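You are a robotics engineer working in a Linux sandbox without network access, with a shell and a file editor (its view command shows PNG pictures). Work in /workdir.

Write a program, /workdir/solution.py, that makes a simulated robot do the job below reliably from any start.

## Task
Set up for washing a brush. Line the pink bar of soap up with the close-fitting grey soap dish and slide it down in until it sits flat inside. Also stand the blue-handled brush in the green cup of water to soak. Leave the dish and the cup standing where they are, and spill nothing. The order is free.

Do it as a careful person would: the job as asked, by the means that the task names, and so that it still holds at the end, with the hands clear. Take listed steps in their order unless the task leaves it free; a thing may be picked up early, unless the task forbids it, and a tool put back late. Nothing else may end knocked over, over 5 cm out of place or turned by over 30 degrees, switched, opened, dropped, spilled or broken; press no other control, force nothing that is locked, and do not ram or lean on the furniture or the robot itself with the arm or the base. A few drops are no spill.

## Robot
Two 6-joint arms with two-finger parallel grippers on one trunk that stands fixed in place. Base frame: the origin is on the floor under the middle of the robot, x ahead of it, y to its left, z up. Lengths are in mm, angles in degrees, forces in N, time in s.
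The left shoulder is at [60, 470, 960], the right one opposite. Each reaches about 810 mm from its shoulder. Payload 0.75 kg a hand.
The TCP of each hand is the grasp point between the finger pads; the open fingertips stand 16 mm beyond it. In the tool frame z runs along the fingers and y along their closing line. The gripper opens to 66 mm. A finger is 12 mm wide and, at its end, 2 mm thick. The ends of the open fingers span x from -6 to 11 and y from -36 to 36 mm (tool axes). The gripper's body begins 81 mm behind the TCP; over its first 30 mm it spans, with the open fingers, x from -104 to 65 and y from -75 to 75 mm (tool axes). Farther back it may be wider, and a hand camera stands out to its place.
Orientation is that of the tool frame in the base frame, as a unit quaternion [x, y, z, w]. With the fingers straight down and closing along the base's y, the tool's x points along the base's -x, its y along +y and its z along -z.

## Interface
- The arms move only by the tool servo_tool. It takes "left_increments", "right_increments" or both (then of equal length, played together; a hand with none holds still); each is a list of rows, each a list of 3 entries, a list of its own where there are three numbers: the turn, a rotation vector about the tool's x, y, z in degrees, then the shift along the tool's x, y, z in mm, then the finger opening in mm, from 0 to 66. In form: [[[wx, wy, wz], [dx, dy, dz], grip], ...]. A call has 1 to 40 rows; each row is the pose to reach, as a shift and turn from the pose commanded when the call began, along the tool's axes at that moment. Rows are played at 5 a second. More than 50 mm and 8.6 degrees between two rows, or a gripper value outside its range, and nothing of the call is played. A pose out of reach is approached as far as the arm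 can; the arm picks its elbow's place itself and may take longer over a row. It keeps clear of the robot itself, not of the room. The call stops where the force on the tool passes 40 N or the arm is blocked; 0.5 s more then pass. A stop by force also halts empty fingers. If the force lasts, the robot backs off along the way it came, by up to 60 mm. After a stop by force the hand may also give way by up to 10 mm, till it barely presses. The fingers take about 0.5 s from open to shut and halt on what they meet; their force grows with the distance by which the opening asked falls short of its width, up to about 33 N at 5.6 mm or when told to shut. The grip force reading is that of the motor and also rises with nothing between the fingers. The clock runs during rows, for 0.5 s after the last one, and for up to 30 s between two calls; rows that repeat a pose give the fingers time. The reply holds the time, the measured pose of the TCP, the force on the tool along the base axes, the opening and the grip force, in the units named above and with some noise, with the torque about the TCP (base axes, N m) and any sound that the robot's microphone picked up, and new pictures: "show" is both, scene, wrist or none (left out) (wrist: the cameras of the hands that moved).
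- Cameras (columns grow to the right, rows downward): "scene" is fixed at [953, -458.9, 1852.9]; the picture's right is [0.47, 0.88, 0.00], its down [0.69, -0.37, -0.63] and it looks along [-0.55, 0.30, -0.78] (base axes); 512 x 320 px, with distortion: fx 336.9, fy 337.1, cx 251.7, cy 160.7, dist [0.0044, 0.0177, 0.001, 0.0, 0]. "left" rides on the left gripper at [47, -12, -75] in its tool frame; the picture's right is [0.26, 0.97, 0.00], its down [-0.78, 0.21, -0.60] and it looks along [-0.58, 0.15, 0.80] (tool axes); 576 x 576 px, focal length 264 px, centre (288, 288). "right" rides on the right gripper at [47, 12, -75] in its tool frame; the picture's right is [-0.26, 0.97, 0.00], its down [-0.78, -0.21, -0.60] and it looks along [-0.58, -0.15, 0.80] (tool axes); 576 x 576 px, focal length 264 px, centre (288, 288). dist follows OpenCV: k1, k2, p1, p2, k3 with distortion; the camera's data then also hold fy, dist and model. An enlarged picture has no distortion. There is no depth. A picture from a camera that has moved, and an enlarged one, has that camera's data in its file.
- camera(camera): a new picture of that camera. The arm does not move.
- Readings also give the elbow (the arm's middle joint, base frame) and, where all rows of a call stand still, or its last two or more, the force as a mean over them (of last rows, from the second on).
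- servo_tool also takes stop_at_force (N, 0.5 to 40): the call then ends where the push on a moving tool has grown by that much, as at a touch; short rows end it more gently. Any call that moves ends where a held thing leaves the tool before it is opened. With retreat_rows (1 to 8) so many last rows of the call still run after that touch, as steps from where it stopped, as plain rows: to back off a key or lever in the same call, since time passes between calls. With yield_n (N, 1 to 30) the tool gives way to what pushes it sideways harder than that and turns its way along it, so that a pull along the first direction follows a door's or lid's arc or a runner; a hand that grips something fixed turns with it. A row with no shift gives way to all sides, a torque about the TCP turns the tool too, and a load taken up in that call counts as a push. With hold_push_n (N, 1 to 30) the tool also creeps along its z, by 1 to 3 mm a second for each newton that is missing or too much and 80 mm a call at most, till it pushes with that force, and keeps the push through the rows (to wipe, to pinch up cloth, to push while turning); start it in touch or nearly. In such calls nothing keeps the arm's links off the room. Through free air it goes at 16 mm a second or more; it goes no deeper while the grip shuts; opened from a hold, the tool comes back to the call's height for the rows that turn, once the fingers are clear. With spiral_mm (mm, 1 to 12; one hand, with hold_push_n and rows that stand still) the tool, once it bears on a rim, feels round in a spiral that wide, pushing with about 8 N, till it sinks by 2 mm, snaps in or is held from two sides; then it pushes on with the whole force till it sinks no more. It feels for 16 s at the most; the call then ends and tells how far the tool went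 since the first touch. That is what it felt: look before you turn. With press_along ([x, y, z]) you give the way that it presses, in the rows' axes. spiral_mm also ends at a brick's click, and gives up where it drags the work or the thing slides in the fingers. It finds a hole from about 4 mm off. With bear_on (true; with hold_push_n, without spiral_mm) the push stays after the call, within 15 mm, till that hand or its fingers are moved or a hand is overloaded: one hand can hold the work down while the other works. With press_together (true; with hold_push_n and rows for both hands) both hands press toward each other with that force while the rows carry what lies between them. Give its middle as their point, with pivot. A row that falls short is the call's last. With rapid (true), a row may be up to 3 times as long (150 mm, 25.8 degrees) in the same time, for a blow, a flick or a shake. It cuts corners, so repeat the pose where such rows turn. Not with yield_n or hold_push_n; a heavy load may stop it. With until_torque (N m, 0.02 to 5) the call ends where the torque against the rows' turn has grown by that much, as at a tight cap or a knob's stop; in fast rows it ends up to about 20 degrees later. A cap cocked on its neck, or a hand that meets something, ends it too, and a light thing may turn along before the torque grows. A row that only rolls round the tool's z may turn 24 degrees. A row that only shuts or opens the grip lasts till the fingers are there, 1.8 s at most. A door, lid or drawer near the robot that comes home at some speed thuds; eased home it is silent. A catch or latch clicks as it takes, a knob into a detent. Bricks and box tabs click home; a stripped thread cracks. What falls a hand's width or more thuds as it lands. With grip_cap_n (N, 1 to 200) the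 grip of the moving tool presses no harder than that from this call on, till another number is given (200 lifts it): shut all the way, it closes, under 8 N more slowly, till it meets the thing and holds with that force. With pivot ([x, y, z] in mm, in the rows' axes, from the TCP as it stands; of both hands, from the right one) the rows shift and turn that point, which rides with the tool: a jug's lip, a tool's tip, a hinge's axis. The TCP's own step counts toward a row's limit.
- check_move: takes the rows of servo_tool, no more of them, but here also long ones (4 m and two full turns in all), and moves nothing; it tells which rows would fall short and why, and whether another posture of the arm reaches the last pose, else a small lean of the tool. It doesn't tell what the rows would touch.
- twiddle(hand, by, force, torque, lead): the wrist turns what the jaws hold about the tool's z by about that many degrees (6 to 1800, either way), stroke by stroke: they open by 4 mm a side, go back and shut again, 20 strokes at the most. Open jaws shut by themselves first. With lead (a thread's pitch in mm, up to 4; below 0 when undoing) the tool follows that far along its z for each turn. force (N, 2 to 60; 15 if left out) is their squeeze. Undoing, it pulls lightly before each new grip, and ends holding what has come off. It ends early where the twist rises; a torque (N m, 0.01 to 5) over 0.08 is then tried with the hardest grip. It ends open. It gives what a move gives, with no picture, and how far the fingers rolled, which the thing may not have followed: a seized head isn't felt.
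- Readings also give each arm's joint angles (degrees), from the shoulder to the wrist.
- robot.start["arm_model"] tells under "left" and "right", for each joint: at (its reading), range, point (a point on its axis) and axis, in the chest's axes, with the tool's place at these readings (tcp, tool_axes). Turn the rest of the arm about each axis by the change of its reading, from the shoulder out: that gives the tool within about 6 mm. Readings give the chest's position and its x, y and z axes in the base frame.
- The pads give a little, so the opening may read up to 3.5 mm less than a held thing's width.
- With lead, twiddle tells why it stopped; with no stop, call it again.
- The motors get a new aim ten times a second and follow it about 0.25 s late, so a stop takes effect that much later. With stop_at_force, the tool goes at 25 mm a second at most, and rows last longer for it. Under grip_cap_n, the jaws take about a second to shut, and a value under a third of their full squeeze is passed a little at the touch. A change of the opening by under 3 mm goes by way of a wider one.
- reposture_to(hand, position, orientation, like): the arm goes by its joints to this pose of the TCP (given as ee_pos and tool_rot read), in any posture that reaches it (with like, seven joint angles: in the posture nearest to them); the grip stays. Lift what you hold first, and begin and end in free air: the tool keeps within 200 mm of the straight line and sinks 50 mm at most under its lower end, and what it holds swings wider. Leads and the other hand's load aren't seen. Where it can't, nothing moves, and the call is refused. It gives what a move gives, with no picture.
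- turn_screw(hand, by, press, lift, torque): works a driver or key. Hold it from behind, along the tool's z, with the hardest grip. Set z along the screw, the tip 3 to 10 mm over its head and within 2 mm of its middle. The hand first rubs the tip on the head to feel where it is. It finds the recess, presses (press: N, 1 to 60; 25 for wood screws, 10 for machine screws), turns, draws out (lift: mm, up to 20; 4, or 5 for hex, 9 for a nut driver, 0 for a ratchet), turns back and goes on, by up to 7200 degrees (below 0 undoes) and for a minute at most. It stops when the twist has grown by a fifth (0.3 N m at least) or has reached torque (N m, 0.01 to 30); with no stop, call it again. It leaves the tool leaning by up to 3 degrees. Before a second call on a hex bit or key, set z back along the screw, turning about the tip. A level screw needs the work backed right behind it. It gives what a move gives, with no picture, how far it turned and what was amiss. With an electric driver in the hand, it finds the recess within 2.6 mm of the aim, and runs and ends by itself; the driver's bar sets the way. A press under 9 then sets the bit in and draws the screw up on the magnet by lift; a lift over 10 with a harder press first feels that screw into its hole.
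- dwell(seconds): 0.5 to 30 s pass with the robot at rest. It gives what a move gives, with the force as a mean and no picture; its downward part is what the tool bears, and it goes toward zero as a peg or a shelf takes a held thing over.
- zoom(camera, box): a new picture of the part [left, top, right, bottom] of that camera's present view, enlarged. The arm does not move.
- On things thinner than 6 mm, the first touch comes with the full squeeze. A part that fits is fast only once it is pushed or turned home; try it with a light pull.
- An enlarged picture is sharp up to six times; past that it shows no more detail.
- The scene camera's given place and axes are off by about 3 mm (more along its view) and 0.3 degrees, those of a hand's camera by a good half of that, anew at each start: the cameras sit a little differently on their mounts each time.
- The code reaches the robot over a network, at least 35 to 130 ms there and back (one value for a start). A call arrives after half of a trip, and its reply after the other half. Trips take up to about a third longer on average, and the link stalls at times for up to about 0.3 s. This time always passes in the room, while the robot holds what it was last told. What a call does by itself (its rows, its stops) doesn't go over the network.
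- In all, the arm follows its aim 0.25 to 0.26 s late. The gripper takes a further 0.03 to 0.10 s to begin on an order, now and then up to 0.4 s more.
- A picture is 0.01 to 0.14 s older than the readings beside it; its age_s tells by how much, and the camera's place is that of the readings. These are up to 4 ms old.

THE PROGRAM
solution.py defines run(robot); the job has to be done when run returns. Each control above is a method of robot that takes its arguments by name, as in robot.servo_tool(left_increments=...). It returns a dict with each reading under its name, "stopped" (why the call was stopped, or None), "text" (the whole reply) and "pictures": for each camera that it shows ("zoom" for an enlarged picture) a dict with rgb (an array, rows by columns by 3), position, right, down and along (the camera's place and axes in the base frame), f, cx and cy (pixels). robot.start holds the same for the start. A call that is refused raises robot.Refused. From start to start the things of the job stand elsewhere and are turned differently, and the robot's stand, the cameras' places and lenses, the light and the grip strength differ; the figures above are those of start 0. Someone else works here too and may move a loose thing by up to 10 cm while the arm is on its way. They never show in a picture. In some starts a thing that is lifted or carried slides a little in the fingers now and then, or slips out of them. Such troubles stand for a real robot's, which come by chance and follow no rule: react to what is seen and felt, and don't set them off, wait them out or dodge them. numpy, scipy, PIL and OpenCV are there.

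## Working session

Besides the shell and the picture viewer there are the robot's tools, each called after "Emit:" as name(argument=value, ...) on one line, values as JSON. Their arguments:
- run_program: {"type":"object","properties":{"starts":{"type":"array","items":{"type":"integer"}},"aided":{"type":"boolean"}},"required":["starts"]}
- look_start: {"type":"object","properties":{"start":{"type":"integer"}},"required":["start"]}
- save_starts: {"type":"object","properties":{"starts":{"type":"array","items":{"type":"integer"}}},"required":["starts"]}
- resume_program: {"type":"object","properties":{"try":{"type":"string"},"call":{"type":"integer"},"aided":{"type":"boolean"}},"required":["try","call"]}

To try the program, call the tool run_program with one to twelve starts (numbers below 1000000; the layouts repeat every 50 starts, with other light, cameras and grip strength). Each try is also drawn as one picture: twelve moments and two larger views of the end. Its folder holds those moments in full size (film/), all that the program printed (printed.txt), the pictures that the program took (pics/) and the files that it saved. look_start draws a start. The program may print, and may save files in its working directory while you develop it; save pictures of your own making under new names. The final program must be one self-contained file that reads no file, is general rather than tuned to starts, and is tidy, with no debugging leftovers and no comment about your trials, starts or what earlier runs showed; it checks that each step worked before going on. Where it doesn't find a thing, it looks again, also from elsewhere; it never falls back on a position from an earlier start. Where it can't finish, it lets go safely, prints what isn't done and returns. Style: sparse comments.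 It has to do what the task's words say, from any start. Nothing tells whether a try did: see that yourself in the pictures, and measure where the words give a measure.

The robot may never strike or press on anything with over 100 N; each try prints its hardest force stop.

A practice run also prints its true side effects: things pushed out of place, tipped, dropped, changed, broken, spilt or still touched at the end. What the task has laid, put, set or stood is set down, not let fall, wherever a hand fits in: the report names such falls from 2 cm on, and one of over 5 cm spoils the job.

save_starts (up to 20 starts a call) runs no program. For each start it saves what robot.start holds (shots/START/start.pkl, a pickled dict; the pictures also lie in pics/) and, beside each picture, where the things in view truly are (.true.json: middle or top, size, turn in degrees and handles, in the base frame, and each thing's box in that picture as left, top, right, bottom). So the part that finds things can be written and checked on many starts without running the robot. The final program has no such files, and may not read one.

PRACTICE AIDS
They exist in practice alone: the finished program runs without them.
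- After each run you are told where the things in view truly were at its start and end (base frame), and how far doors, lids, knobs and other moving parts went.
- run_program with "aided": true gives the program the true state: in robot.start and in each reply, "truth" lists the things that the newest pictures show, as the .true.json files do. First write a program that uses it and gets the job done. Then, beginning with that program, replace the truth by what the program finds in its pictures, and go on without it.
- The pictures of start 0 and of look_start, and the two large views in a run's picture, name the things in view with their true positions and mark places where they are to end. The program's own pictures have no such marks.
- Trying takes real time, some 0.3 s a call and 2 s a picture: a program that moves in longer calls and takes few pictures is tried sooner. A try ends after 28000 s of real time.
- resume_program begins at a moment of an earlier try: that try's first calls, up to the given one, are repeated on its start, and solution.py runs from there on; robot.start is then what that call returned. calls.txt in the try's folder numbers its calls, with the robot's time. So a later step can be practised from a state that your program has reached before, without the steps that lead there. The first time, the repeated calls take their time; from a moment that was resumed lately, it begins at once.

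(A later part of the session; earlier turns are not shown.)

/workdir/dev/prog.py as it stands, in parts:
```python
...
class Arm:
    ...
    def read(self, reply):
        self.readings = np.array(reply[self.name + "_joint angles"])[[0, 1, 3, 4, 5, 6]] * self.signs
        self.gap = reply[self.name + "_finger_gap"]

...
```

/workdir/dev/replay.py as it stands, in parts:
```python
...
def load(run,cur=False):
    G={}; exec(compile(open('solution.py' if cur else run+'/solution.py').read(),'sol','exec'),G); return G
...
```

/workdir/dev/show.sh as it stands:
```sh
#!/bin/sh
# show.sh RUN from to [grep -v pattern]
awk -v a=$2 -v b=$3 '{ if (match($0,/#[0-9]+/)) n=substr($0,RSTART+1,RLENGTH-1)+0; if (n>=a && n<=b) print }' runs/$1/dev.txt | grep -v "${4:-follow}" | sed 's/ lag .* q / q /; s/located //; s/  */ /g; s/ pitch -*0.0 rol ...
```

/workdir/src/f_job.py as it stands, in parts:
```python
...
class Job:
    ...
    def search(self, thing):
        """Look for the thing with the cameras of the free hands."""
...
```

```bash
cd /workdir && sh dev/show.sh 045_start1041 66 104 NOTHING | grep -v "detect\|fit dish\|stamp\|fit soap"; echo; sh dev/show.sh 044_start1036 152 162 NOTHING; python - <<'E'
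import pickle
for run,a,b in (('045_start1041',66,92),('044_start1036',150,162)):
    log=pickle.load(open(f'runs/{run}/log.pkl','rb'))
    for i in range(a,b):
        n,k,r=log[i]
        t=[x for x in r.get('truth',[]) if x['name']=='blue flat brush']
        print(i,n,len(k.get('left_increments',[])),r.get('left_ee_pos'),r.get('left_finger_gap'),(r.get('stopped') or '')[:30],[(x['centre'],x['yaw'],x['tilt']) for x in t])
E
```

```text
 #66 hand left False off [-0.1 -0.3 0.2 -0.2 0.5 -2.4] [-4.4 -5.0 -0.3] at [343.6 163.9 878.7] 2.5s
 #66 fit brush v1 sup 1.00 vis 0.81 [344.7 165.3 866.0] yaw -86.4 pitch 0.1 roll -0.0 d [ 0.0 0.1 -0.2 -0.2 0.1 -0.5]
 #67 grip left 0 gap 12.5 force 23.8
 #68 t76.2 follow left miss [ 0.3 0.1 -0.3 -0.7 0.0 -0.4] q [-42.9 11.6 103.1 -8.3 58.9 47.4] F 9 gap 12.5
#68 PICKED brush gap 12.5
 #69 hand left False off [-0.1 -0.3 0.2 -0.2 0.5 -2.4] [-4.4 -5.0 -0.3] at [342.3 164.8 919.2] 1.8s
 #70 fit brush v1 sup 0.87 vis 0.71 [343.9 164.8 907.8] yaw -86.5 pitch 3.0 roll -0.1 d [ 0.0 2.6 0.1 0.6 -0.1 -0.3]
 #70 inhand [ -1.9 1.7 -11.3] yaw 0.0 pitch 12.7 roll 0.4
 #71 fit cup v1 sup 1.00 vis 1.00 [443.9 347.0 860.0] yaw 0.0 d [0.0 0.0 0.0 0.0 0.0 0.0]
 #73 t84.4 follow left miss [ 0.1 0.2 0.1 -0.4 0.3 -1.3] q [ 4.2 10.9 79.8 -58.4 101.4 -82.4] F 3 gap 8.6
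 #74 hand left True off [-0.1 -0.2 -0.1 0.4 0.8 -3.5] [-0.7 -4.8 0.2] at [ 444.4 327.4 1136.9] 3.8s
 #75 fit brush v2 sup 0.30 vis 1.48 [ 442.1 316.8 1119.7] yaw 99.2 pitch 64.2 roll 7.7 d [ 0.0 -5.8 6.9 12.1 -1.5 -4.3]
 #75 inhand [ -1.9 1.7 -11.3] yaw 0.0 pitch 12.7 roll 0.4
 #75 fit cup v2 sup 1.00 vis 1.00 [443.9 347.0 860.0] yaw 0.0 d [ 0.0 0.0 0.0 -0.0 0.0 0.0]
 #76 t87.6 follow left miss [ 0.4 -0.2 0.1 -0.1 1.3 0.6] q [ 4.3 10.5 85.7 -57.3 98.3 -77.3] F 19 gap 8.6
 #77 hand left True off [-0.2 -0.3 -0.2 0.6 1.0 -3.5] [-1.3 -5.1 0.3] at [ 440.4 326.9 1109.8] 1.9s
 #78 fit brush v2 sup 0.25 vis 1.35 [ 440.0 320.2 1094.9] yaw 103.3 pitch 74.5 roll 5.8 d [-0.0 4.3 6.3 11.3 -2.4 0.4]
 #78 inhand [ -1.9 1.7 -11.3] yaw 0.0 pitch 12.7 roll 0.4
 #78 fit cup v2 sup 1.00 vis 1.00 [444.0 346.9 860.0] yaw 0.0 d [ 0.0 0.0 0.0 0.0 -0.1 0.0]
 #79 t90.9 follow left miss [ 0.3 -0.1 0.0 -0.2 0.7 -0.3] q [ 4.2 12.5 92.9 -56.6 93.4 -69.6] F 5 gap 8.6
 #80 hand left True off [-0.2 -0.3 -0.0 0.7 0.8 -3.4] [-2.3 -5.3 0.2] at [ 441.0 326.2 1056.9] 2.9s
 #81 fit brush v2 sup 0.25 vis 1.46 [ 439.1 315.4 1039.2] yaw 93.4 pitch 61.3 roll 5.8 d [-0.0 -9.7 6.4 12.7 -1.6 -4.6]
 #81 inhand [ -1.9 1.7 -11.3] yaw 0.0 pitch 12.7 roll 0.4
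 #81 fit cup v2 sup 1.00 vis 0.94 [444.1 346.9 860.0] yaw 0.0 d [0.0 0.0 0.0 0.1 0.0 0.0]
 #82 t93.8 follow left miss [ 0.1 -0.0 -0.3 0.8 0.6 -1.2] q [ 4.2 15.2 96.3 -56.4 90.4 -64.4] F 5 gap 8.6
 #83 hand left True off [-0.1 -0.3 -0.1 0.6 0.8 -3.4] [-2.0 -5.0 0.2] at [ 443.2 326.8 1022.7] 2.1s
 #84 fit brush v2 sup 0.24 vis 1.47 [ 443.2 313.8 1009.2] yaw 133.1 pitch 84.7 roll 4.2 d [-0.0 14.9 4.4 8.2 -3.9 -5.0]
 #84 inhand [ -1.9 1.7 -11.3] yaw 0.0 pitch 12.7 roll 0.4
 #84 fit cup v2 sup 0.99 vis 0.80 [443.9 346.9 860.0] yaw 0.0 d [ 0.0 0.0 0.0 -0.1 -0.1 0.0]
 #85 t96.9 follow left miss [ 0.2 -0.0 0.0 0.6 0.4 -0.6] q [ 4.2 16.4 98.5 -56.6 88.2 -61.7] F 5 gap 8.6
 #86 grip left 40.6 gap 40.6 force 0.1
 #87 t101.3 follow left miss [ 0.0 -0.2 0.3 -0.0 -0.3 0.7] q [ 11.8 16.7 91.2 -54.2 97.4 -63.8] F 15 gap 40.6
 #88 hand left True off [-0.1 -0.2 0.0 0.6 0.7 -3.3] [-1.3 -4.9 0.0] at [ 452.4 382.9 1034.4] 2.1s
 #88 fit brush v1 sup 0.00 vis 0.79 [ 449.1 372.7 1030.2] yaw 81.0 pitch 71.9 roll 0.1 d [ 0.0 -0.0 -0.0 0.0 0.0 0.0]
#88 RELEASED
 #90 t106.7 follow left miss [-0.4 0.4 0.2 -1.4 -0.7 -0.8] q [ 0.2 -19.9 90.9 -0.4 109.3 -0.2] F 10 gap 40.6
 #92 grip left 66 gap 65.6 force 0.1
 #93 fit cup v1 sup 0.99 vis 1.00 [444.0 346.9 860.0] yaw 0.0 d [0.0 0.0 0.0 0.0 0.1 0.0]
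#95 HOME? soap True [-0.9 -0.6 25.4] yaw -2.1 pitch -0.8 roll 1.0
Working on the brush.
#98 GRASP brush left tilt -10 x 0 at [383.3 264.3 866.5] yaw -75.6 0.2s
 #99 grip left 34 gap 33.6 force 0.1
 #100 t115.9 follow left miss [-0.0 -0.2 -0.2 1.7 0.2 1.9] q [-35.5 12.5 92.8 6.6 82.2 38.9] F 14 gap 33.6
 #101 hand left True off [-0.3 -0.2 0.1 0.1 0.7 -3.0] [-2.6 -5.0 0.0] at [383.7 256.9 963.7] 2.7s
 #102 fit brush v2 sup 0.48 vis 1.96 [383.5 263.9 866.5] yaw -75.6 d [ 0.0 0.0 -0.0 0.4 0.0 0.0]
 #102 fit brush v2 sup 0.48 vis 1.96 [383.5 263.8 866.5] yaw -75.6 d [ 0.0 0.0 -0.0 0.4 0.0 0.0]
Setback: the brush is not where it was.
 #103 t120.7 follow left miss [-0.1 0.1 -0.1 -1.3 -0.8 0.6] q [ -0.2 -19.9 90.7 -0.1 109.4 -0.1] F 8 gap 33.6

 #152 grip left 0 gap 12.4 force 33.1
 #153 t206.8 follow left miss [ 0.1 0.0 0.3 0.3 -0.2 1.5] q [-36.4 27.8 77.7 -7.0 81.6 134.2] F 8 gap 12.4
#153 PICKED brush gap 12.4
 #154 hand left False off [-0.3 0.4 0.1 2.8 3.0 2.2] [ 3.5 -7.8 0.2] at [417.1 171.0 921.3] 2.7s
 #155 fit brush v1 sup 1.00 vis 0.23 [417.1 170.3 910.1] yaw -168.9 pitch -1.2 roll -0.1 d [-0.0 -1.3 0.2 0.9 0.1 0.0]
 #155 inhand [ -1.8 0.8 -11.0] yaw 0.3 pitch 8.6 roll 0.3
 #156 detect cup [(1.12, [506.0, 291.0], 0)]
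 #156 fit cup v1 sup 0.97 vis 1.00 [505.8 290.8 860.0] yaw 0.0 d [ 0.0 0.0 0.0 -0.0 -0.0 0.0]
 STOPPED 157 stopped in row 23 (left hand): the held thing left the tool; the commanded pose is now the measured one
Setback: it slipped out.
 #158 grip left 14.0 gap 14.0 force 0.1
 #159 t218.5 follow left miss [-0.1 0.5 -0.4 0.7 0.2 -2.6] q [ 0.2 -19.5 91.0 -0.1 109.0 0.5] F 13 gap 14.0
 #161 grip left 66 gap 66.0 force 0.1
 #162 detect cup [(1.11, [506.0, 291.0], 0)]
 #162 fit cup v1 sup 0.96 vis 1.00 [505.8 290.8 860.0] yaw 0.0 d [0.0 0.0 0.0 0.0 0.0 0.0]
66 camera 0 None None  [([353.0, 148.0, 866.0], -86.0, 1)]
67 servo_tool 5 [350.3, 169.0, 877.0] 12.5  [([352.0, 148.0, 866.0], -85.0, 1)]
68 servo_tool 9 [349.5, 169.0, 918.5] 12.5  [([352.0, 149.0, 908.0], -85.0, 1)]
69 camera 0 None None  [([352.0, 149.0, 908.0], -85.0, 1)]
70 zoom 0 None None  [([352.0, 149.0, 908.0], -85.0, 1)]
71 zoom 0 None None  [([352.0, 149.0, 908.0], -85.0, 1)]
72 servo_tool 16 [403.8, 258.6, 1051.1] 8.6  [([377.0, 219.0, 1002.0], -127.0, 44)]
73 servo_tool 15 [449.3, 332.4, 1135.5] 8.6  [([438.0, 267.0, 1118.0], -99.0, 38)]
74 camera 0 None None  [([438.0, 267.0, 1118.0], -99.0, 38)]
75 zoom 0 None None  [([438.0, 267.0, 1117.0], -99.0, 38)]
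76 servo_tool 8 [446.1, 331.8, 1107.3] 8.6  [([435.0, 266.0, 1090.0], -99.0, 37)]
77 camera 0 None None  [([435.0, 266.0, 1090.0], -99.0, 37)]
78 zoom 0 None None  [([435.0, 266.0, 1090.0], -99.0, 37)]
79 servo_tool 9 [447.2, 331.5, 1055.0] 8.6  [([436.0, 265.0, 1036.0], -99.0, 34)]
80 camera 0 None None  [([436.0, 265.0, 1036.0], -99.0, 34)]
81 zoom 0 None None  [([436.0, 265.0, 1036.0], -99.0, 34)]
82 servo_tool 7 [449.1, 331.5, 1020.8] 8.6  [([438.0, 266.0, 1002.0], -99.0, 34)]
83 camera 0 None None  [([438.0, 266.0, 1002.0], -99.0, 34)]
84 zoom 0 None None  [([438.0, 266.0, 1002.0], -99.0, 34)]
85 servo_tool 8 [447.9, 330.8, 1000.4] 8.6  [([437.0, 265.0, 982.0], -99.0, 34)]
86 servo_tool 5 [447.9, 330.3, 998.3] 40.6  [([439.0, 240.0, 919.0], -102.0, 30)]
87 servo_tool 10 [457.3, 388.1, 1033.8] 40.6  [([439.0, 240.0, 919.0], -102.0, 30)]
88 camera 0 None None  [([439.0, 240.0, 919.0], -102.0, 30)]
89 zoom 0 None None  [([439.0, 240.0, 919.0], -102.0, 30)]
90 servo_tool 19 [299.8, 467.8, 1159.5] 40.6  [([439.0, 240.0, 919.0], -102.0, 30)]
91 reposture_to 0 [298.5, 470.2, 1159.3] 40.6  [([439.0, 240.0, 919.0], -102.0, 30)]
150 servo_tool 7 [419.7, 166.8, 880.8] 34.0  [([404.0, 170.0, 866.0], -169.0, 1)]
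151 camera 0 None None  [([404.0, 170.0, 866.0], -169.0, 1)]
152 servo_tool 5 [419.6, 166.8, 880.3] 12.4  [([404.0, 170.0, 866.0], -169.0, 1)]
153 servo_tool 10 [419.2, 166.8, 924.7] 12.4  [([404.0, 170.0, 910.0], -169.0, 1)]
154 camera 0 None None  [([404.0, 170.0, 910.0], -169.0, 1)]
155 zoom 0 None None  [([404.0, 170.0, 911.0], -169.0, 1)]
156 zoom 0 None None  [([404.0, 170.0, 911.0], -169.0, 1)]
157 servo_tool 23 [465.6, 220.1, 1066.1] 0.0 stopped in row 23 (left hand): [([102.0, 267.0, 6.0], 137.0, 179)]
158 servo_tool 5 [465.6, 220.1, 1066.0] 14.0  [([102.0, 267.0, 6.0], 137.0, 179)]
159 servo_tool 16 [308.1, 462.6, 1160.9] 14.0  [([102.0, 267.0, 6.0], 137.0, 179)]
160 reposture_to 0 [298.0, 470.0, 1160.2] 14.0  [([102.0, 267.0, 6.0], 137.0, 179)]
161 servo_tool 5 [297.7, 470.1, 1160.1] 66.0  [([102.0, 267.0, 6.0], 137.0, 179)]
```

```bash
cd /workdir && cat > dev/v5.py <<'E'
import pickle,glob,numpy as np,re
np.set_printoptions(precision=0,suppress=True,linewidth=200,floatmode='fixed')
for f in sorted(glob.glob('runs/0[1-9]*/log.pkl')):
    try: log=pickle.load(open(f,'rb'))
    except Exception: continue
    gap={}
    for i,(n,k,r) in enumerate(log):
        if not isinstance(r,dict): continue
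        for h in ('left','right'):
            if h+'_increments' in k:
                if 'held thing left' in (r.get('stopped') or '') and gap.get(h,99)<20:
                    tr=lambda r:[(x['centre'],x['yaw'],x['tilt']) for x in r.get('truth',[]) if x['name']=='blue flat brush']
                    print(f.split('/')[1],i,r['stopped'][11:17],len(k[h+'_increments']),'hand',np.array(r[h+'_ee_pos']),'before',tr(log[i-1][2]),'after',tr(r))
                gap[h]=r[h+'_finger_gap']
E
python dev/v5.py; echo; cat > dev/v6.py <<'E'
import glob,re
for f in sorted(glob.glob('runs/0[2-9]*/dev.txt')):
    L=open(f).read().splitlines(); out=[]
    for i,l in enumerate(L):
        if 'inhand' in l:
            p=[x for x in L[max(i-3,0):i] if ' fit ' in x]
            if p:
                m=re.search(r'#(\d+) fit (\w+) v(\d) sup (\S+) vis (\S+)',p[-1])
                if m and m[2] in('soap','brush') and float(m[4])<0.55: out.append(f'{m[1]}{m[2][0]}v{m[3]}:{m[4]}/{m[5]}')
    if out: print(f.split('/')[1],' '.join(out))
E
python dev/v6.py
```

```text
016_start29 108 row 10 10 hand [406. -14. 925.] before [] after []
018_start9 69 row 10 10 hand [483.  -8. 920.] before [] after []
022_start37 179 row 10 23 hand [ 472.  191. 1066.] before [([460.0, 112.0, 902.0], 44.0, 1)] after [([429.0, 103.0, 866.0], 39.0, 1)]
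022_start37 206 row 9  14 hand [ 450.  180. 1053.] before [([427.0, 104.0, 908.0], 38.0, 1)] after [([423.0, 124.0, 866.0], 44.0, 1)]
022_start41 75 row 8  16 hand [371. 203. 971.] before [([352.0, 149.0, 908.0], -84.0, 1)] after [([357.0, 168.0, 866.0], -75.0, 1)]
022_start47 87 row 9  9 hand [463. 219. 929.] before [([443.0, 191.0, 866.0], -119.0, 1)] after [([445.0, 195.0, 866.0], -120.0, 1)]
028_start48 98 row 8  13 hand [ 583.   89. 1046.] before [([587.0, 94.0, 899.0], 104.0, 17)] after [([593.0, 68.0, 866.0], 98.0, 1)]
035_start12 182 row 10 10 hand [517.  53. 924.] before [([501.0, 59.0, 866.0], 147.0, 1)] after [([504.0, 57.0, 866.0], 147.0, 1)]
040_start511 76 row 10 10 hand [537.  50. 924.] before [([539.0, 69.0, 866.0], 105.0, 1)] after [([534.0, 66.0, 866.0], 97.0, 1)]
040_start529 234 row 10 23 hand [ 445.  138. 1023.] before [([413.0, 3.0, 916.0], 70.0, 4)] after [([418.0, 46.0, 866.0], 73.0, 1)]
040_start548 119 row 8  8 hand [587.  84. 927.] before [([587.0, 95.0, 866.0], 103.0, 1)] after [([590.0, 91.0, 866.0], 103.0, 1)]
043_start1017 88 row 11 20 hand [ 476.  201. 1072.] before [([374.0, 85.0, 908.0], 123.0, 0)] after [([453.0, 110.0, 866.0], 140.0, 1)]
043_start1021 85 row 10 24 hand [ 516.  160. 1021.] before [([471.0, 178.0, 899.0], -94.0, 13)] after [([498.0, 178.0, 866.0], -108.0, 1)]
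044_start1027 79 row 13 24 hand [ 459.  135. 1070.] before [([397.0, -39.0, 908.0], 73.0, 3)] after [([418.0, -25.0, 866.0], 80.0, 1)]
044_start1034 75 row 8  18 hand [432. 220. 975.] before [([413.0, 211.0, 910.0], -85.0, 1)] after [([420.0, 226.0, 866.0], -81.0, 1)]
044_start1036 157 row 23 23 hand [ 466.  220. 1066.] before [([404.0, 170.0, 911.0], -169.0, 1)] after [([102.0, 267.0, 6.0], 137.0, 179)]
045_start1045 111 row 14 20 hand [ 436.  195. 1011.] before [([372.0, 125.0, 902.0], -90.0, 13)] after [([397.0, 189.0, 866.0], -56.0, 1)]
045_start1047 102 row 11 19 hand [ 438.  241. 1011.] before [([413.0, 235.0, 906.0], -102.0, 13)] after [([423.0, 261.0, 866.0], -87.0, 1)]

023_start19 47bv1:0.30/0.40 71bv1:0.36/1.00
023_start24 63bv1:0.00/0.00
040_start529 196sv1:0.44/0.86
042_start1012 135bv1:0.50/0.78
043_start1024 79bv1:0.54/0.81
044_start1027 112bv1:0.40/0.68 116bv1:0.31/0.67 119bv1:0.49/0.63
044_start1028 99bv1:0.54/0.80
044_start1031 84bv1:0.30/0.74 89bv1:0.42/0.74
044_start1032 95bv1:0.52/0.48
045_start1041 75bv2:0.30/1.48 78bv2:0.25/1.35 81bv2:0.25/1.46 84bv2:0.24/1.47
```

```bash
cd /workdir && cat > dev/mkpart.py <<'E'
import pickle,sys
run,call,n=sys.argv[1],int(sys.argv[2]),int(sys.argv[3])
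log=pickle.load(open(f'runs/{run}/log.pkl','rb'))
rows=log[call][1]['left_increments'][:n]
open('solution.py','w').write(f'''
def run(robot):
    r=robot.servo_tool(left_increments={rows!r},show="both")
    print(r["stopped"],r["left_ee_pos"],r["left_finger_gap"],[(x["centre"],x["yaw"],x["tilt"]) for x in r["truth"] if x["name"]=="blue flat brush"])
''')
E
python dev/mkpart.py 044_start1036 157 13; sed -n 150,160p runs/044_start1036/calls.txt
```

```text
150 202.1 s servo_tool
151 202.2 s camera
152 204.2 s servo_tool
153 206.8 s servo_tool
154 206.8 s camera
155 207.4 s zoom
156 207.5 s zoom
157 213.2 s servo_tool
158 214.7 s servo_tool
159 218.5 s servo_tool
160 219.4 s reposture_to
```

Emit:
resume_program(try="044_start1036", call=156, aided=true)

```text
start 1036: the program ran to its end; ended at 211 s after 1 calls; force stops 0; side effects: brush blue is still touched; picture: runs/046_start1036/film.png
truly, at the start (base frame, mm): brush soap middle [523.0, -197.0, 875.0], turned 153.0 degrees; soap dish top [526.0, 9.0, 870.0], turned -79.0 degrees; blue flat brush middle [404.0, 170.0, 866.0], turned -169.0 degrees; mixing cup middle [511.0, 294.0, 910.0], turned 56.0 degrees; blue flat brush bristles middle [301.0, 151.0, 864.0], turned to 0.4 degrees (shut 0.0, open 55.0); soap dish middle [526.0, 9.0, 872.0], turned -79.0 degrees; wide flat brush middle [620.0, -498.0, 866.0], turned 83.0 degrees
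truly, at the end (base frame, mm): brush soap middle [527.0, 9.0, 884.0], turned -78.0 degrees; soap dish top [526.0, 9.0, 870.0], turned -79.0 degrees; blue flat brush middle [438.0, 175.0, 1011.0], turned -104.0 degrees; mixing cup middle [511.0, 294.0, 910.0], turned 56.0 degrees; blue flat brush bristles middle [412.0, 74.0, 1028.0], turned to 0.4 degrees (shut 0.0, open 55.0); soap dish middle [526.0, 9.0, 872.0], turned -79.0 degrees; wide flat brush middle [620.0, -498.0, 866.0], turned 83.0 degrees
truly, parts that move: blue flat brush bristles turns from 0 (shut) to 55 (open) degrees: 0.4 at the start, 0.4 to 0.4 on the way, 0.4 at the end; wide flat brush bristles turns from 0 (shut) to 55 (open) degrees: 0.6 at the start, 0.6 to 0.6 on the way, 0.6 at the end; mist bottle button slides from 0 (shut) to 6 (open) mm: -0 at the start, -0 to -0 on the way, -0 at the end
None [442.5, 193.6, 1025.8] 12.0 [([438.0, 175.0, 1011.0], -104.0, 9)]
```

```bash
cd /workdir && ls && wc -l src/* && cat build.sh && cat src/a_geom.py src/b_view.py
```

```text
build.sh
dev
lay.py
m0.png
m1.png
m2.png
m3.png
o.txt
o2.txt
pics
reach.py
replay.txt
runs
shots
solution.py
src
start0
tab.py
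v.png
w.png
w0.png
w1.png
   87 src/a_geom.py
   96 src/b_view.py
  347 src/c_things.py
  101 src/d_map.py
  245 src/e_arm.py
  526 src/f_job.py
 1402 total
#!/bin/sh
cd /workdir
cat src/*.py > dev/prog.py
if [ "$1" = final ]; then cp dev/prog.py solution.py; else cat dev/prog.py dev/wrap.py > solution.py; fi
"""Lay the bar of soap in its dish and stand the blue brush in the cup of water.

Enlarged scene pictures give a map of the paint marks on the table. Matching a hand's
picture to that map tells where the hand truly is; fitting outlines tells where the things are.
Lengths are in mm, angles in degrees, poses are 4 x 4 matrices in the base frame.
"""
from functools import cached_property
from itertools import product

import cv2
import numpy as np
from scipy.spatial.transform import Rotation

TABLE = 860.0
UP = np.array([0.0, 0.0, 1.0])
norm, inv = np.linalg.norm, np.linalg.inv


class Setback(Exception):
    """A step did not work and has to be tried afresh."""


# ---------------------------------------------------------------- geometry

def turn(axis, degrees):
    a = np.radians(degrees)
    i, j = {"x": (1, 2), "y": (2, 0), "z": (0, 1)}[axis]
    T = np.broadcast_to(np.eye(4), np.shape(a) + (4, 4)).copy()
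    T[..., i, i] = T[..., j, j] = np.cos(a)
    T[..., j, i], T[..., i, j] = np.sin(a), -np.sin(a)
    return T


def shift(*xyz):
    p = np.asarray(xyz[0] if len(xyz) == 1 else xyz, float)
    T = np.broadcast_to(np.eye(4), p.shape[:-1] + (4, 4)).copy()
    T[..., :3, 3] = p
    return T


def carry(T, points):
    return points @ np.swapaxes(T[..., :3, :3], -1, -2) + T[..., None, :3, 3]


def nudge(T, change):
    """Turn T about its own origin by change[:3] and shift it by change[3:], in base axes."""
    change = np.asarray(change, float)
    turned = Rotation.from_rotvec(change[..., :3].reshape(-1, 3), degrees=True).as_matrix()
    out = shift(T[..., :3, 3] + change[..., 3:])
    out[..., :3, :3] = turned.reshape(change.shape[:-1] + (3, 3)) @ T[..., :3, :3]
    return out


def change_between(A, B):
    turned = Rotation.from_matrix(B[:3, :3] @ A[:3, :3].T).as_rotvec(degrees=True)
    return np.r_[turned, B[:3, 3] - A[:3, 3]]


def angle(a, b):
    cos = (a * b).sum(-1) / (norm(a, axis=-1) * norm(b, axis=-1))
    return np.degrees(np.arccos(np.clip(cos, -1, 1)))


def heading(v):
    return np.degrees(np.arctan2(v[..., 1], v[..., 0]))


def rounded_box(a, b, radius, z):
    t = (np.arange(48) + 0.5) * np.pi / 24
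    return np.column_stack([(a - radius) * np.sign(np.cos(t)) + radius * np.cos(t),
                            (b - radius) * np.sign(np.sin(t)) + radius * np.sin(t), 0 * t + z])


def robust_fit(misses, leeway, start=None, scale=1.5):
    """Parameters, zero give or take `leeway`, that make the misses small, and how sure they are."""
    y = np.zeros(len(leeway)) if start is None else start / np.maximum(leeway, 1e-9)
    for _ in range(5):
        x = y * leeway
        r = misses(x)
        J = np.column_stack([(misses(x + step) - r) * 100 * give if give else 0 * r
                             for step, give in zip(np.eye(len(x)) / 100, leeway)])
        weighted = J.T / (1 + (r / scale) ** 2)
        spread = inv(weighted @ J + np.eye(len(x)))
        y = spread @ weighted @ (J @ y - r)
    return y * leeway, np.sqrt(np.diag(spread)) * leeway


# ---------------------------------------------------------------- pictures

def blur(image, sigma):
    return cv2.GaussianBlur(image, (0, 0), sigma)


def sample(image, uv):
    uv = np.clip(uv, -10, 1e4).astype(np.float32)
    if uv.ndim == 2:
        return sample(image, uv[None])[0]
    return cv2.remap(image, uv[..., 0], uv[..., 1], cv2.INTER_LINEAR, borderValue=0)


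def morph(mask, operation, size):
    disc = cv2.getStructuringElement(cv2.MORPH_ELLIPSE, (size, size))
    return cv2.morphologyEx(mask.astype(np.uint8), operation, disc)


def peak_offset(before, at, after):
    return np.clip(0.5 * (before - after) / np.minimum(before - 2 * at + after, -1e-9), -1, 1)


class View:
    """A picture with its camera's pose; `hidden` marks the pixels that the hand covers."""

    def __init__(self, picture):
        self.rgb = picture["rgb"].astype(np.float32)
        self.pose = shift(picture["position"])
        axes = np.column_stack([picture["right"], picture["down"], picture["along"]])
        self.pose[:3, :3] = Rotation.from_matrix(axes).as_matrix()
        self.focal = np.array([picture["f"], picture.get("fy", picture["f"])])
        self.centre = np.array([picture["cx"], picture["cy"]]) - 0.5
        self.dist = picture.get("dist")
        self.size = np.array(self.rgb.shape[1::-1])
        self.hidden = np.zeros(self.rgb.shape[:2], np.uint8)

    def project(self, points):
        d = (points - self.pose[:3, 3]) @ self.pose[:3, :3]
        x, y = np.moveaxis(d[..., :2] / np.maximum(d[..., 2:], 1.0), -1, 0)
        if self.dist is not None:
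            k1, k2, p1, p2, k3 = self.dist
            r = np.minimum(x * x + y * y, 2)
            gain = 1 + r * (k1 + r * (k2 + r * k3))
            x, y = (x * gain + 2 * p1 * x * y + p2 * (r + 2 * x * x),
                    y * gain + 2 * p2 * x * y + p1 * (r + 2 * y * y))
        return np.stack([x, y], -1) * self.focal + self.centre

    def on_plane(self, uv, z):
        n = (np.asarray(uv, float) - self.centre) / self.focal
        if self.dist is not None:
            n = cv2.undistortPoints(n.reshape(-1, 1, 2), np.eye(3), np.array(self.dist, float)).reshape(n.shape)
        d = np.concatenate([n, np.ones_like(n[..., :1])], -1) @ self.pose[:3, :3].T
        return self.pose[:3, 3] + d * (z - self.pose[2, 3]) / np.minimum(d[..., 2:], -1e-3)

    def depth(self, points):
        return (points - self.pose[:3, 3]) @ self.pose[:3, 2]

    def mm_per_pixel(self, points):
        return np.maximum(self.depth(points), 1.0) / self.focal[0]

    def shows(self, uv):
        inside = ((uv > 2) & (uv < self.size - 3)).all(-1)
        return inside & (sample(self.hidden, uv) == 0)

    def fill(self, points):
        mask = np.zeros_like(self.hidden)
        hull = cv2.convexHull(np.clip(self.project(points), -3000, 3000).round().astype(np.int32))
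        return cv2.fillConvexPoly(mask, hull, 1)

    def hide(self, points):
        self.hidden |= morph(self.fill(points), cv2.MORPH_DILATE, 7)

    @cached_property
    def tone(self):
        """Red, green and blue as shares of the white table's."""
        pixels = self.rgb.reshape(-1, 3)[::7]
        level = pixels.min(1)
        white = np.median(pixels[level >= 0.8 * np.percentile(level, 97)], 0)
        return cv2.split((blur(self.rgb, 0.8) + 2) / (white + 2))

    def tone_at(self, uv):
        return [sample(channel, uv) for channel in self.tone]

    @cached_property
    def table(self):
        """The pixels within the table's outline."""
        bright = morph(np.minimum.reduce(self.tone) > 0.7, cv2.MORPH_OPEN, 5)
        count, labels, stats, _ = cv2.connectedComponentsWithStats(bright)
        mask = np.zeros_like(bright)
        if count > 1:
            areas = np.r_[0, stats[1:, cv2.CC_STAT_AREA]]
            points = cv2.findNonZero((areas > 0.1 * areas.max())[labels].astype(np.uint8))
            cv2.fillConvexPoly(mask, cv2.convexHull(points), 1)
        return mask
```

```bash
cd /workdir && cat src/c_things.py
```

```text
# ---------------------------------------------------------------- things

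# How far a thing may differ from a guess: turns about, then shifts along, its own axes.
LYING = np.array([0, 0, 60, 60, 60, 0.0])
LOOSE = np.array([12, 12, 60, 60, 60, 10.0])
GRIPPED = np.array([0, 25, 6, 25, 5, 10.0])
REACHES = np.array([28, 16, 10, 6, 3, 2, 1.5])


def outline(view, points, count=100):
    """Evenly spaced points of a convex body's outline, as weights on `points`, with normals."""
    uv = view.project(points)
    a = cv2.convexHull(uv.astype(np.float32), returnPoints=False)[:, 0]
    b = np.roll(a, -1)
    lengths = norm(uv[b] - uv[a], axis=1) + 1e-9
    run = np.r_[0, np.cumsum(lengths)]
    at = (np.arange(count) + 0.5) * run[-1] / count
    k = np.searchsorted(run, at) - 1
    a, b = a[k], b[k]
    depth = view.mm_per_pixel(points)
    t = (at - run[k]) / lengths[k]
    t = t * depth[a] / (t * depth[a] + (1 - t) * depth[b])
    weights = np.zeros((count, len(points)))
    weights[np.arange(count), a] = 1 - t
    weights[np.arange(count), b] += t
    normals = (uv[b] - uv[a])[:, ::-1] * [1, -1] / lengths[k, None]
    return weights, normals * np.sign(((uv[a] - uv[a].mean(0)) * normals).sum())


def find_edges(image, uv, normals, reach):
    """Where `image` falls most steeply along each normal, and by how much."""
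    steps = np.arange(-np.ceil(reach) - 2, np.ceil(reach) + 2.1, 0.5)
    profile = sample(image, uv[:, None] + steps[:, None] * normals[:, None])
    fall, steps = profile[:, :-4] - profile[:, 4:], steps[2:-2]
    k = 1 + (fall * np.exp(-0.4 * (steps / reach) ** 2))[:, 1:-1].argmax(1)
    i = np.arange(len(uv))
    offset = steps[k] + 0.5 * peak_offset(fall[i, k - 1], fall[i, k], fall[i, k + 1])
    return uv + offset[:, None] * normals, fall[i, k]


def best_of(found):
    return max(found, key=lambda item: item[0], default=(0, None))


class Thing:
    """A thing known by its colour and convex outline; `pose` is where it was last seen."""
    yaws = range(0, 180, 10)
    uncoloured, firm, freedom = 0, 0.65, 1

    def __init__(self, holder=None):
        self.pose = None
        self.holder = holder
        self.tries = self.blocked = 0

    def middle(self, T):
        return T[:3] @ np.r_[np.mean(self.bounds[:2], 0), 1]

    def reliable(self, points):
        return np.ones(len(points), bool)

    def distance(self, points):
        low, high, corner = self.bounds
        beyond = np.abs(carry(inv(self.pose), points) - np.add(low, high) / 2) - np.subtract(high, low) / 2
        side = norm(np.maximum(beyond[..., :2] + corner, 0), axis=-1) - corner
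        top = beyond[..., 2]
        return np.hypot(np.maximum(side, 0), np.maximum(top, 0)) + np.minimum(np.maximum(side, top), 0)

    def fit(self, views, guess, leeway=LYING, reach=10):
        """Move `guess` onto edges within `reach`.

        Returns the pose, the share of its visible outline that lies on edges, and the share visible.
        """
        images = [self.contrast(*view.tone) for view in views]
        fits = [self.refine(views, images, guess, leeway * self.freedom, REACHES[REACHES <= most])
                for most in (reach, 3)]
        return max(fits, key=lambda fit: fit[1] * fit[2])

    def refine(self, views, images, guess, leeway, reaches):
        """The parameters are a change of pose and, for each view, how far its edges bleed outward."""
        def posed(x):
            return guess @ nudge(np.eye(4), x[:6])

        def misses(x):
            T = posed(x)
            return np.concatenate([(((view.project(carry(T, local)) - edge) * normal).sum(1) + bleed) / slack
                                   for (view, local, edge, normal, slack), bleed in zip(found, x[6:])])

        x = np.zeros(6 + len(views))
        for reach in reaches:
            found, visible = [], 0
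            for view, image in zip(views, images):
                weights, normals = outline(view, carry(posed(x), self.points))
                local = weights @ self.points
                points = carry(posed(x), local)
                uv, scale = view.project(points), view.mm_per_pixel(points)
                edges, strength = find_edges(image, uv, normals, np.clip(reach / np.median(scale), 2.5, 40))
                seen = view.shows(uv) & self.reliable(local)
                good = seen & view.shows(edges) & (strength > 0.03)
                visible += seen.sum()
                found.append((view, local[good], edges[good], normals[good],
                              np.maximum(0.6, 0.4 / scale[good]) * max(1, reach / 2.5)))
            if sum(len(item[1]) for item in found) < 12:
                return guess, 0.0, visible / 100
            x = robust_fit(misses, np.r_[leeway / 6, [0.2] * len(views)], x)[0]
        return posed(x), (np.abs(misses(x)) < 2.5).sum() / visible, visible / 100

    def with_roll(self, view, T):
        return T

    def merit(self, view, T):
        """The share of the thing's core that shows its colour."""
        uv = view.project(carry(T, self.core))
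        seen = view.shows(uv)
        return (self.colour(*view.tone_at(uv)) & seen).sum(-1) / np.maximum(seen.sum(-1), 8) + self.uncoloured

    def patches(self, view):
        """Patches of the thing's colour and of about its size, as points at its height."""
        on_table = morph(view.table, cv2.MORPH_DILATE, self.overhang) > view.hidden
        mask = morph(morph(self.colour(*view.tone) & on_table, cv2.MORPH_CLOSE, 5), cv2.MORPH_OPEN, self.grain)
        found = []
        for contour in cv2.findContours(mask, cv2.RETR_EXTERNAL, cv2.CHAIN_APPROX_NONE)[0]:
            points = view.on_plane(contour[:, 0], TABLE + self.height)
            area = cv2.contourArea(cv2.convexHull(points[:, :2].astype(np.float32)))
            x, y, _ = points.mean(0)
            if 0.15 < area / self.area < 5 and 150 < x < 800 and abs(y) < 700:
                found.append((abs(np.log(area / self.area)), points))
        return [points for _, points in sorted(found, key=lambda item: item[0])]

    def guesses(self, view, patch):
        """The poses round a patch at which the outline meets the most contrast."""
        image, middle = self.contrast(*view.tone), (patch.max(0) + patch.min(0)) / 2
        shifts = np.array(list(product(range(-60, 61, 4), range(-60, 61, 4), [self.rest - self.height])))
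        found = []
        for yaw in self.yaws:
            T = shift(middle) @ turn("z", yaw)
            weights, normals = outline(view, carry(T, self.points), 40)
            uv = view.project(carry(T, weights @ self.points) + shifts[:, None])
            step = normals * 3 / view.mm_per_pixel(middle)
            fall = np.clip(sample(image, uv - step) - sample(image, uv + step), -0.01, 0.08)
            score = (fall * view.shows(uv - step) * view.shows(uv + step)).sum(1)
            found.append((score.max(), shift(shifts[score.argmax()]) @ T))
        return [T for _, T in sorted(found, key=lambda item: -item[0])[:3]]

    def judge(self, view, guess):
        """The pose near the guess at which the thing rests on the table, after its merit."""
        T, support, visible = self.fit([view], guess)
        return min(support + 0.8 - self.firm, self.merit(view, T)) * min(1, visible / 0.35), T

    def detect(self, view):
        return [best_of([self.judge(view, guess) for guess in self.guesses(view, patch)])
                for patch in self.patches(view)[:3]]


class Dish(Thing):
    """Origin on the table, x along its length. Its foot merges with its shadow, so only the rim counts."""
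    name, height, rest, area, grain, overhang = "dish", 20, 0, 11000, 7, 1
    points = np.vstack([rounded_box(61, 43.8, 22, 23.6), rounded_box(49, 31.5, 14, 0)])
    core = rounded_box(57, 40, 19, 23)
    bounds = (-62, -45, 0), (62, 45, 24), 22
    firm = 0.45

    def reliable(self, points):
        return points[:, 2] > 22

    @staticmethod
    def contrast(r, g, b):
        return (blur(r + g + b, 6) - r - g - b) / 5

    @staticmethod
    def colour(r, g, b):
        return (g > 0.13) & (g < 0.68) & (np.abs(r - g) < 0.16 * g) & (np.abs(b - g) < 0.25 * g)


class Cup(Thing):
    """Origin on the table."""
    name, height, rest, area, grain, overhang = "cup", 50, 0, 8000, 3, 41
    points = np.vstack([rounded_box(36.7, 36.7, 36.7, 99.5), rounded_box(28, 28, 28, 0)])
    core = np.vstack([rounded_box(33, 33, 33, 95), rounded_box(25, 25, 25, 8)])
    upper_part = np.vstack([points[:48], rounded_box(31, 31, 31, 32)])
    bounds = (-37, -37, 0), (37, 37, 100), 37
    yaws, uncoloured, freedom = [0], 0.4, (1, 1, 0, 1, 1, 1)

    @staticmethod
    def contrast(r, g, b):
        return np.clip((g - (r + b) / 2) / (g + 0.1), 0, 0.3) - 0.3 * r

    @staticmethod
    def colour(r, g, b):
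        return (g > 1.25 * r) & (g > 1.2 * b) & (g > 0.06)


SPOTS, FLIPS, TILTS = np.array(list(product(range(3), (0, 180), range(-45, 56, 5)))).T


def pinches(spots, dip):
    """Tool poses that close across a thing's y at the spots on its x, with the fingertips `dip` below it."""
    tips = shift(np.outer(5.2 * np.abs(np.sin(np.radians(TILTS))) - dip, UP))
    return (shift(np.outer(np.take(spots, SPOTS), [1, 0, 0])) @ turn("z", FLIPS) @ tips @ turn("y", 180 - TILTS)
            @ shift(-3, 0, -16))


class Soap(Thing):
    """Origin at its middle, x along its length."""
    name, height, rest, area, grain, overhang = "soap", 15, 15, 5000, 3, 15
    points = np.vstack([rounded_box(21.7 + 22.4 * r, 22.4 * r, 21.2 * r, z * side) * [1, 1.232, 1]
                        for r, z in ((1, 3), (0.96, 7.2), (0.89, 10.2), (0.78, 12.5), (0.64, 14.3), (0.45, 15.4))
                        for side in (-1, 1)])
    core = 0.8 * points[::7]
    hull = np.vstack([rounded_box(43, 27, 22, z)[::3] for z in (-15, 15)])
    bounds = (-43, -28, -15), (43, 28, 15), 20
    grasps, grasp_strain = pinches((0, -17, 17), 9), ((TILTS + 5) / 24) ** 2 + 6 * (SPOTS > 0)
    widths, opening, partings, play = (45, 55.5), 66, (5.5, 3.5), 12
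    stages, pushes = (33, 20, 9), np.arange(0, 360, 15)
    seatings = np.array(list(product((0, 180), (0, -9, 9))))
    home_strain = np.abs(seatings[:, 1:]) * 0.8

    @staticmethod
    def contrast(r, g, b):
        return np.clip(2 * (r - g) / (r + g + 1), 0, 0.25)

    @staticmethod
    def colour(r, g, b):
        return (r > 1.13 * g) & (r < 2.3 * g) & (b > 0.95 * g) & (b < 1.05 * r) & (r > 0.3)

    @property
    def passable(self):
        return [self.holder]

    def homes(self):
        yaws, rolls = self.seatings.T
        return self.holder.pose @ shift(np.outer(24 + 0.4 * np.abs(rolls), UP)) @ turn("z", yaws) @ turn("x", rolls)

    def with_roll(self, view, T):
        """The outline hardly tells how the bar is rolled, but the place of the lettering on its top does."""
        seen = self.fit([view], T, LYING, 3)[0]
        x, y = np.meshgrid(np.arange(-22, 22.1, 0.25), np.arange(-13, 13.1, 0.25))
        uv = view.project(carry(seen, np.dstack([x, y, 14.2 - y * y / 90])))
        top = np.log(sample(view.rgb.sum(2), uv) + 20)
        strokes = np.abs(np.subtract(*(cv2.GaussianBlur(top, (0, 0), sigma, sigmaY=1.5) for sigma in (1.2, 4))))
        valid = morph(view.shows(uv), cv2.MORPH_ERODE, 17)
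        rows = np.log((strokes * valid).sum(1) / (valid.sum(1) + 1e-6) + 1e-3)
        clarity = np.convolve(rows, np.repeat([-1 / 20, 0, 1 / 17, 0, -1 / 20], [10, 2, 17, 2, 10]), "valid")
        offset = y[20 + clarity.argmax(), 0]
        if clarity.max() < 0.8 or valid[clarity.argmax():][:41].mean() < 0.6:
            return T
        return T @ turn("x", -np.degrees(offset / 15))

    def pose_in_holder(self, views):
        """Its pose in the dish, or roughly that on the rim if it is near the dish but doesn't look flat."""
        scene = views[0]
        T, support, visible = self.fit(views, self.homes()[0], LOOSE * [0, 1, 0.3, 0.3, 0.3, 1])
        if support > 0.5 and visible > 0.3 and self.merit(scene, T) > 0.5:
            return self.with_roll(views[-1], T)
        for patch in self.patches(scene)[:1]:
            middle = scene.on_plane(scene.project(patch.mean(0)), TABLE + 28)
            if self.holder.distance(middle[None])[0] < 40:
                merit, T = self.detect(scene)[0]
                if merit < 0.8 and self.merit(scene, T) > 0.6:
                    return shift(middle - T[:3, 3]) @ T
        return None

    def is_beside(self, gap):
        """Whether it lies outside the dish and no farther from it than the gap."""
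        middle = np.array([[*self.pose[:2, 3], TABLE + 12]])
        return self.holder.distance(middle)[0] > 3 and self.holder.distance(carry(self.pose, self.points)).min() < gap

    def is_inside(self):
        T = inv(self.holder.pose) @ self.pose
        return norm(T[:2, 3]) < 13 and T[2, 3] < 29 and np.abs(T[1:3, 0]).max() < 0.17

    def is_home(self):
        return self.is_inside() and angle(self.pose[:3, 2], UP) < 7

    def touches(self):
        """Tool poses at which shut fingertips bear on the bar's higher side once it lies flat."""
        flat = shift(*self.pose[:2, 3], TABLE + 24) @ turn("z", heading(self.pose[:3, 0]))
        return flat @ shift(0, 19 * np.sign(self.pose[2, 1]), 19) @ self.grasps[SPOTS == 0]


class Brush(Thing):
    """Origin on its axis where it is gripped, x toward the bristles. The outline is that of the handle."""
    name, height, rest, area, grain, overhang = "brush", 7, 6.5, 1900, 1, 15
    END, NECK, TIP = -73, 84, 139
    points = np.array([[x, r * np.cos(t), 0.84 * r * np.sin(t)]
                       for x, r in ((END, 1.5), (END + 2, 2.8), (-30, 5), (0, 6.5), (30, 7.3), (NECK, 5.8))
                       for t in np.arange(16) * np.pi / 8])
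    # Points that look plain, pale blue (the bristles) and deep blue.
    probes = (np.array([*product(range(-72, -39, 8), (-11, 11), [0]), *product((-88, -80, 147, 155), (-6, 0, 6), [0])]),
              np.array(list(product(range(120, 137, 4), range(-8, 9, 4), [0]))),
              np.array(list(product(range(-68, 81, 4), [0], [0]))))
    hull = np.array([[x, side * (13 if x > 90 else 5), 0.0] for x in np.linspace(END, TIP, 15) for side in (-1, 1)])
    bounds = (END, -10, -7), (TIP, 10, 7), 5
    grasps = pinches((0, -42, 65), 5.6)
    grasp_strain = np.where(FLIPS, 2 + ((TILTS + 10) / 24) ** 2, ((TILTS - 12) / 24) ** 2) + 12 * (SPOTS > 0)
    widths, opening, partings, play = (6, 15), 34, (32,), (20, 8, 8)
    stages, pushes = (135, 105, 55, 20), np.array([-90, 90])
    home_strain, freedom, passable = 0, (0, 1, 1, 1, 1, 1), ()

    @staticmethod
    def contrast(r, g, b):
        return np.clip((b - r) / (b + r + 0.1), 0, 0.4) * 0.5 - 0.25 * r

    @staticmethod
    def colour(r, g, b):
        return (b > 1.45 * r) & (b > 1.3 * g) & (r < 0.55) & (b > 0.12)

    def votes(self, view, T):
        """For the probes of each kind, 1 if one looks right, -1 if it looks wrong, and 0 if it doesn't tell."""
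        votes = []
        for probes, scores in zip(self.probes, ((1, -1, -1), (-1, 1, -1), (-1, 0, 1))):
            uv = view.project(carry(T, probes))
            r, g, b = view.tone_at(uv)
            votes.append(np.choose(np.where(self.colour(r, g, b), 2, b - r > 0.08), scores) * view.shows(uv))
        return votes

    def guesses(self, view, patch):
        x, y, _ = patch.mean(0)
        along = heading(np.linalg.svd(patch - patch.mean(0), full_matrices=False)[2][0])
        yaws, slides = np.array(list(product(np.add.outer([0, 180], range(-6, 7, 2)).ravel(), range(-90, 80, 3)))).T
        poses = shift(x, y, TABLE + self.rest) @ turn("z", along + yaws) @ shift(np.outer(slides, [1, 0, 0]))
        return [poses[np.hstack(self.votes(view, poses)).sum(1).argmax()]]

    def merit(self, view, T):
        votes = np.hstack(self.votes(view, T))
        return votes.sum() / max(np.abs(votes).sum(), 30)

    def homes(self, pitch=72, tip=11):
        """Bristles on the cup's floor, the handle leaning across to the rim."""
        return (self.holder.pose @ turn("z", np.arange(0, 360, 10)) @ shift(tip, 0, 7) @ turn("y", pitch)
                @ shift(-self.TIP, 0, 0))

    def standing(self):
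        """The poses in which it comes to rest from its homes."""
        return self.homes(64, 23)

    def pose_in_holder(self, views):
        """It stands in the cup if its blue shows in the cup's mouth."""
        mouth = carry(self.holder.pose, rounded_box(33, 33, 33, 99))
        blue = [(self.colour(*view.tone) & (view.fill(mouth) > view.hidden)).sum() * view.mm_per_pixel(mouth[0]) ** 2
                for view in views]
        poses = self.standing()
        return poses[sum(self.votes(view, poses)[2].sum(1) for view in views).argmax()] if max(blue) > 100 else None

    def is_home(self):
        return self.pose[2, 0] < -0.7
```

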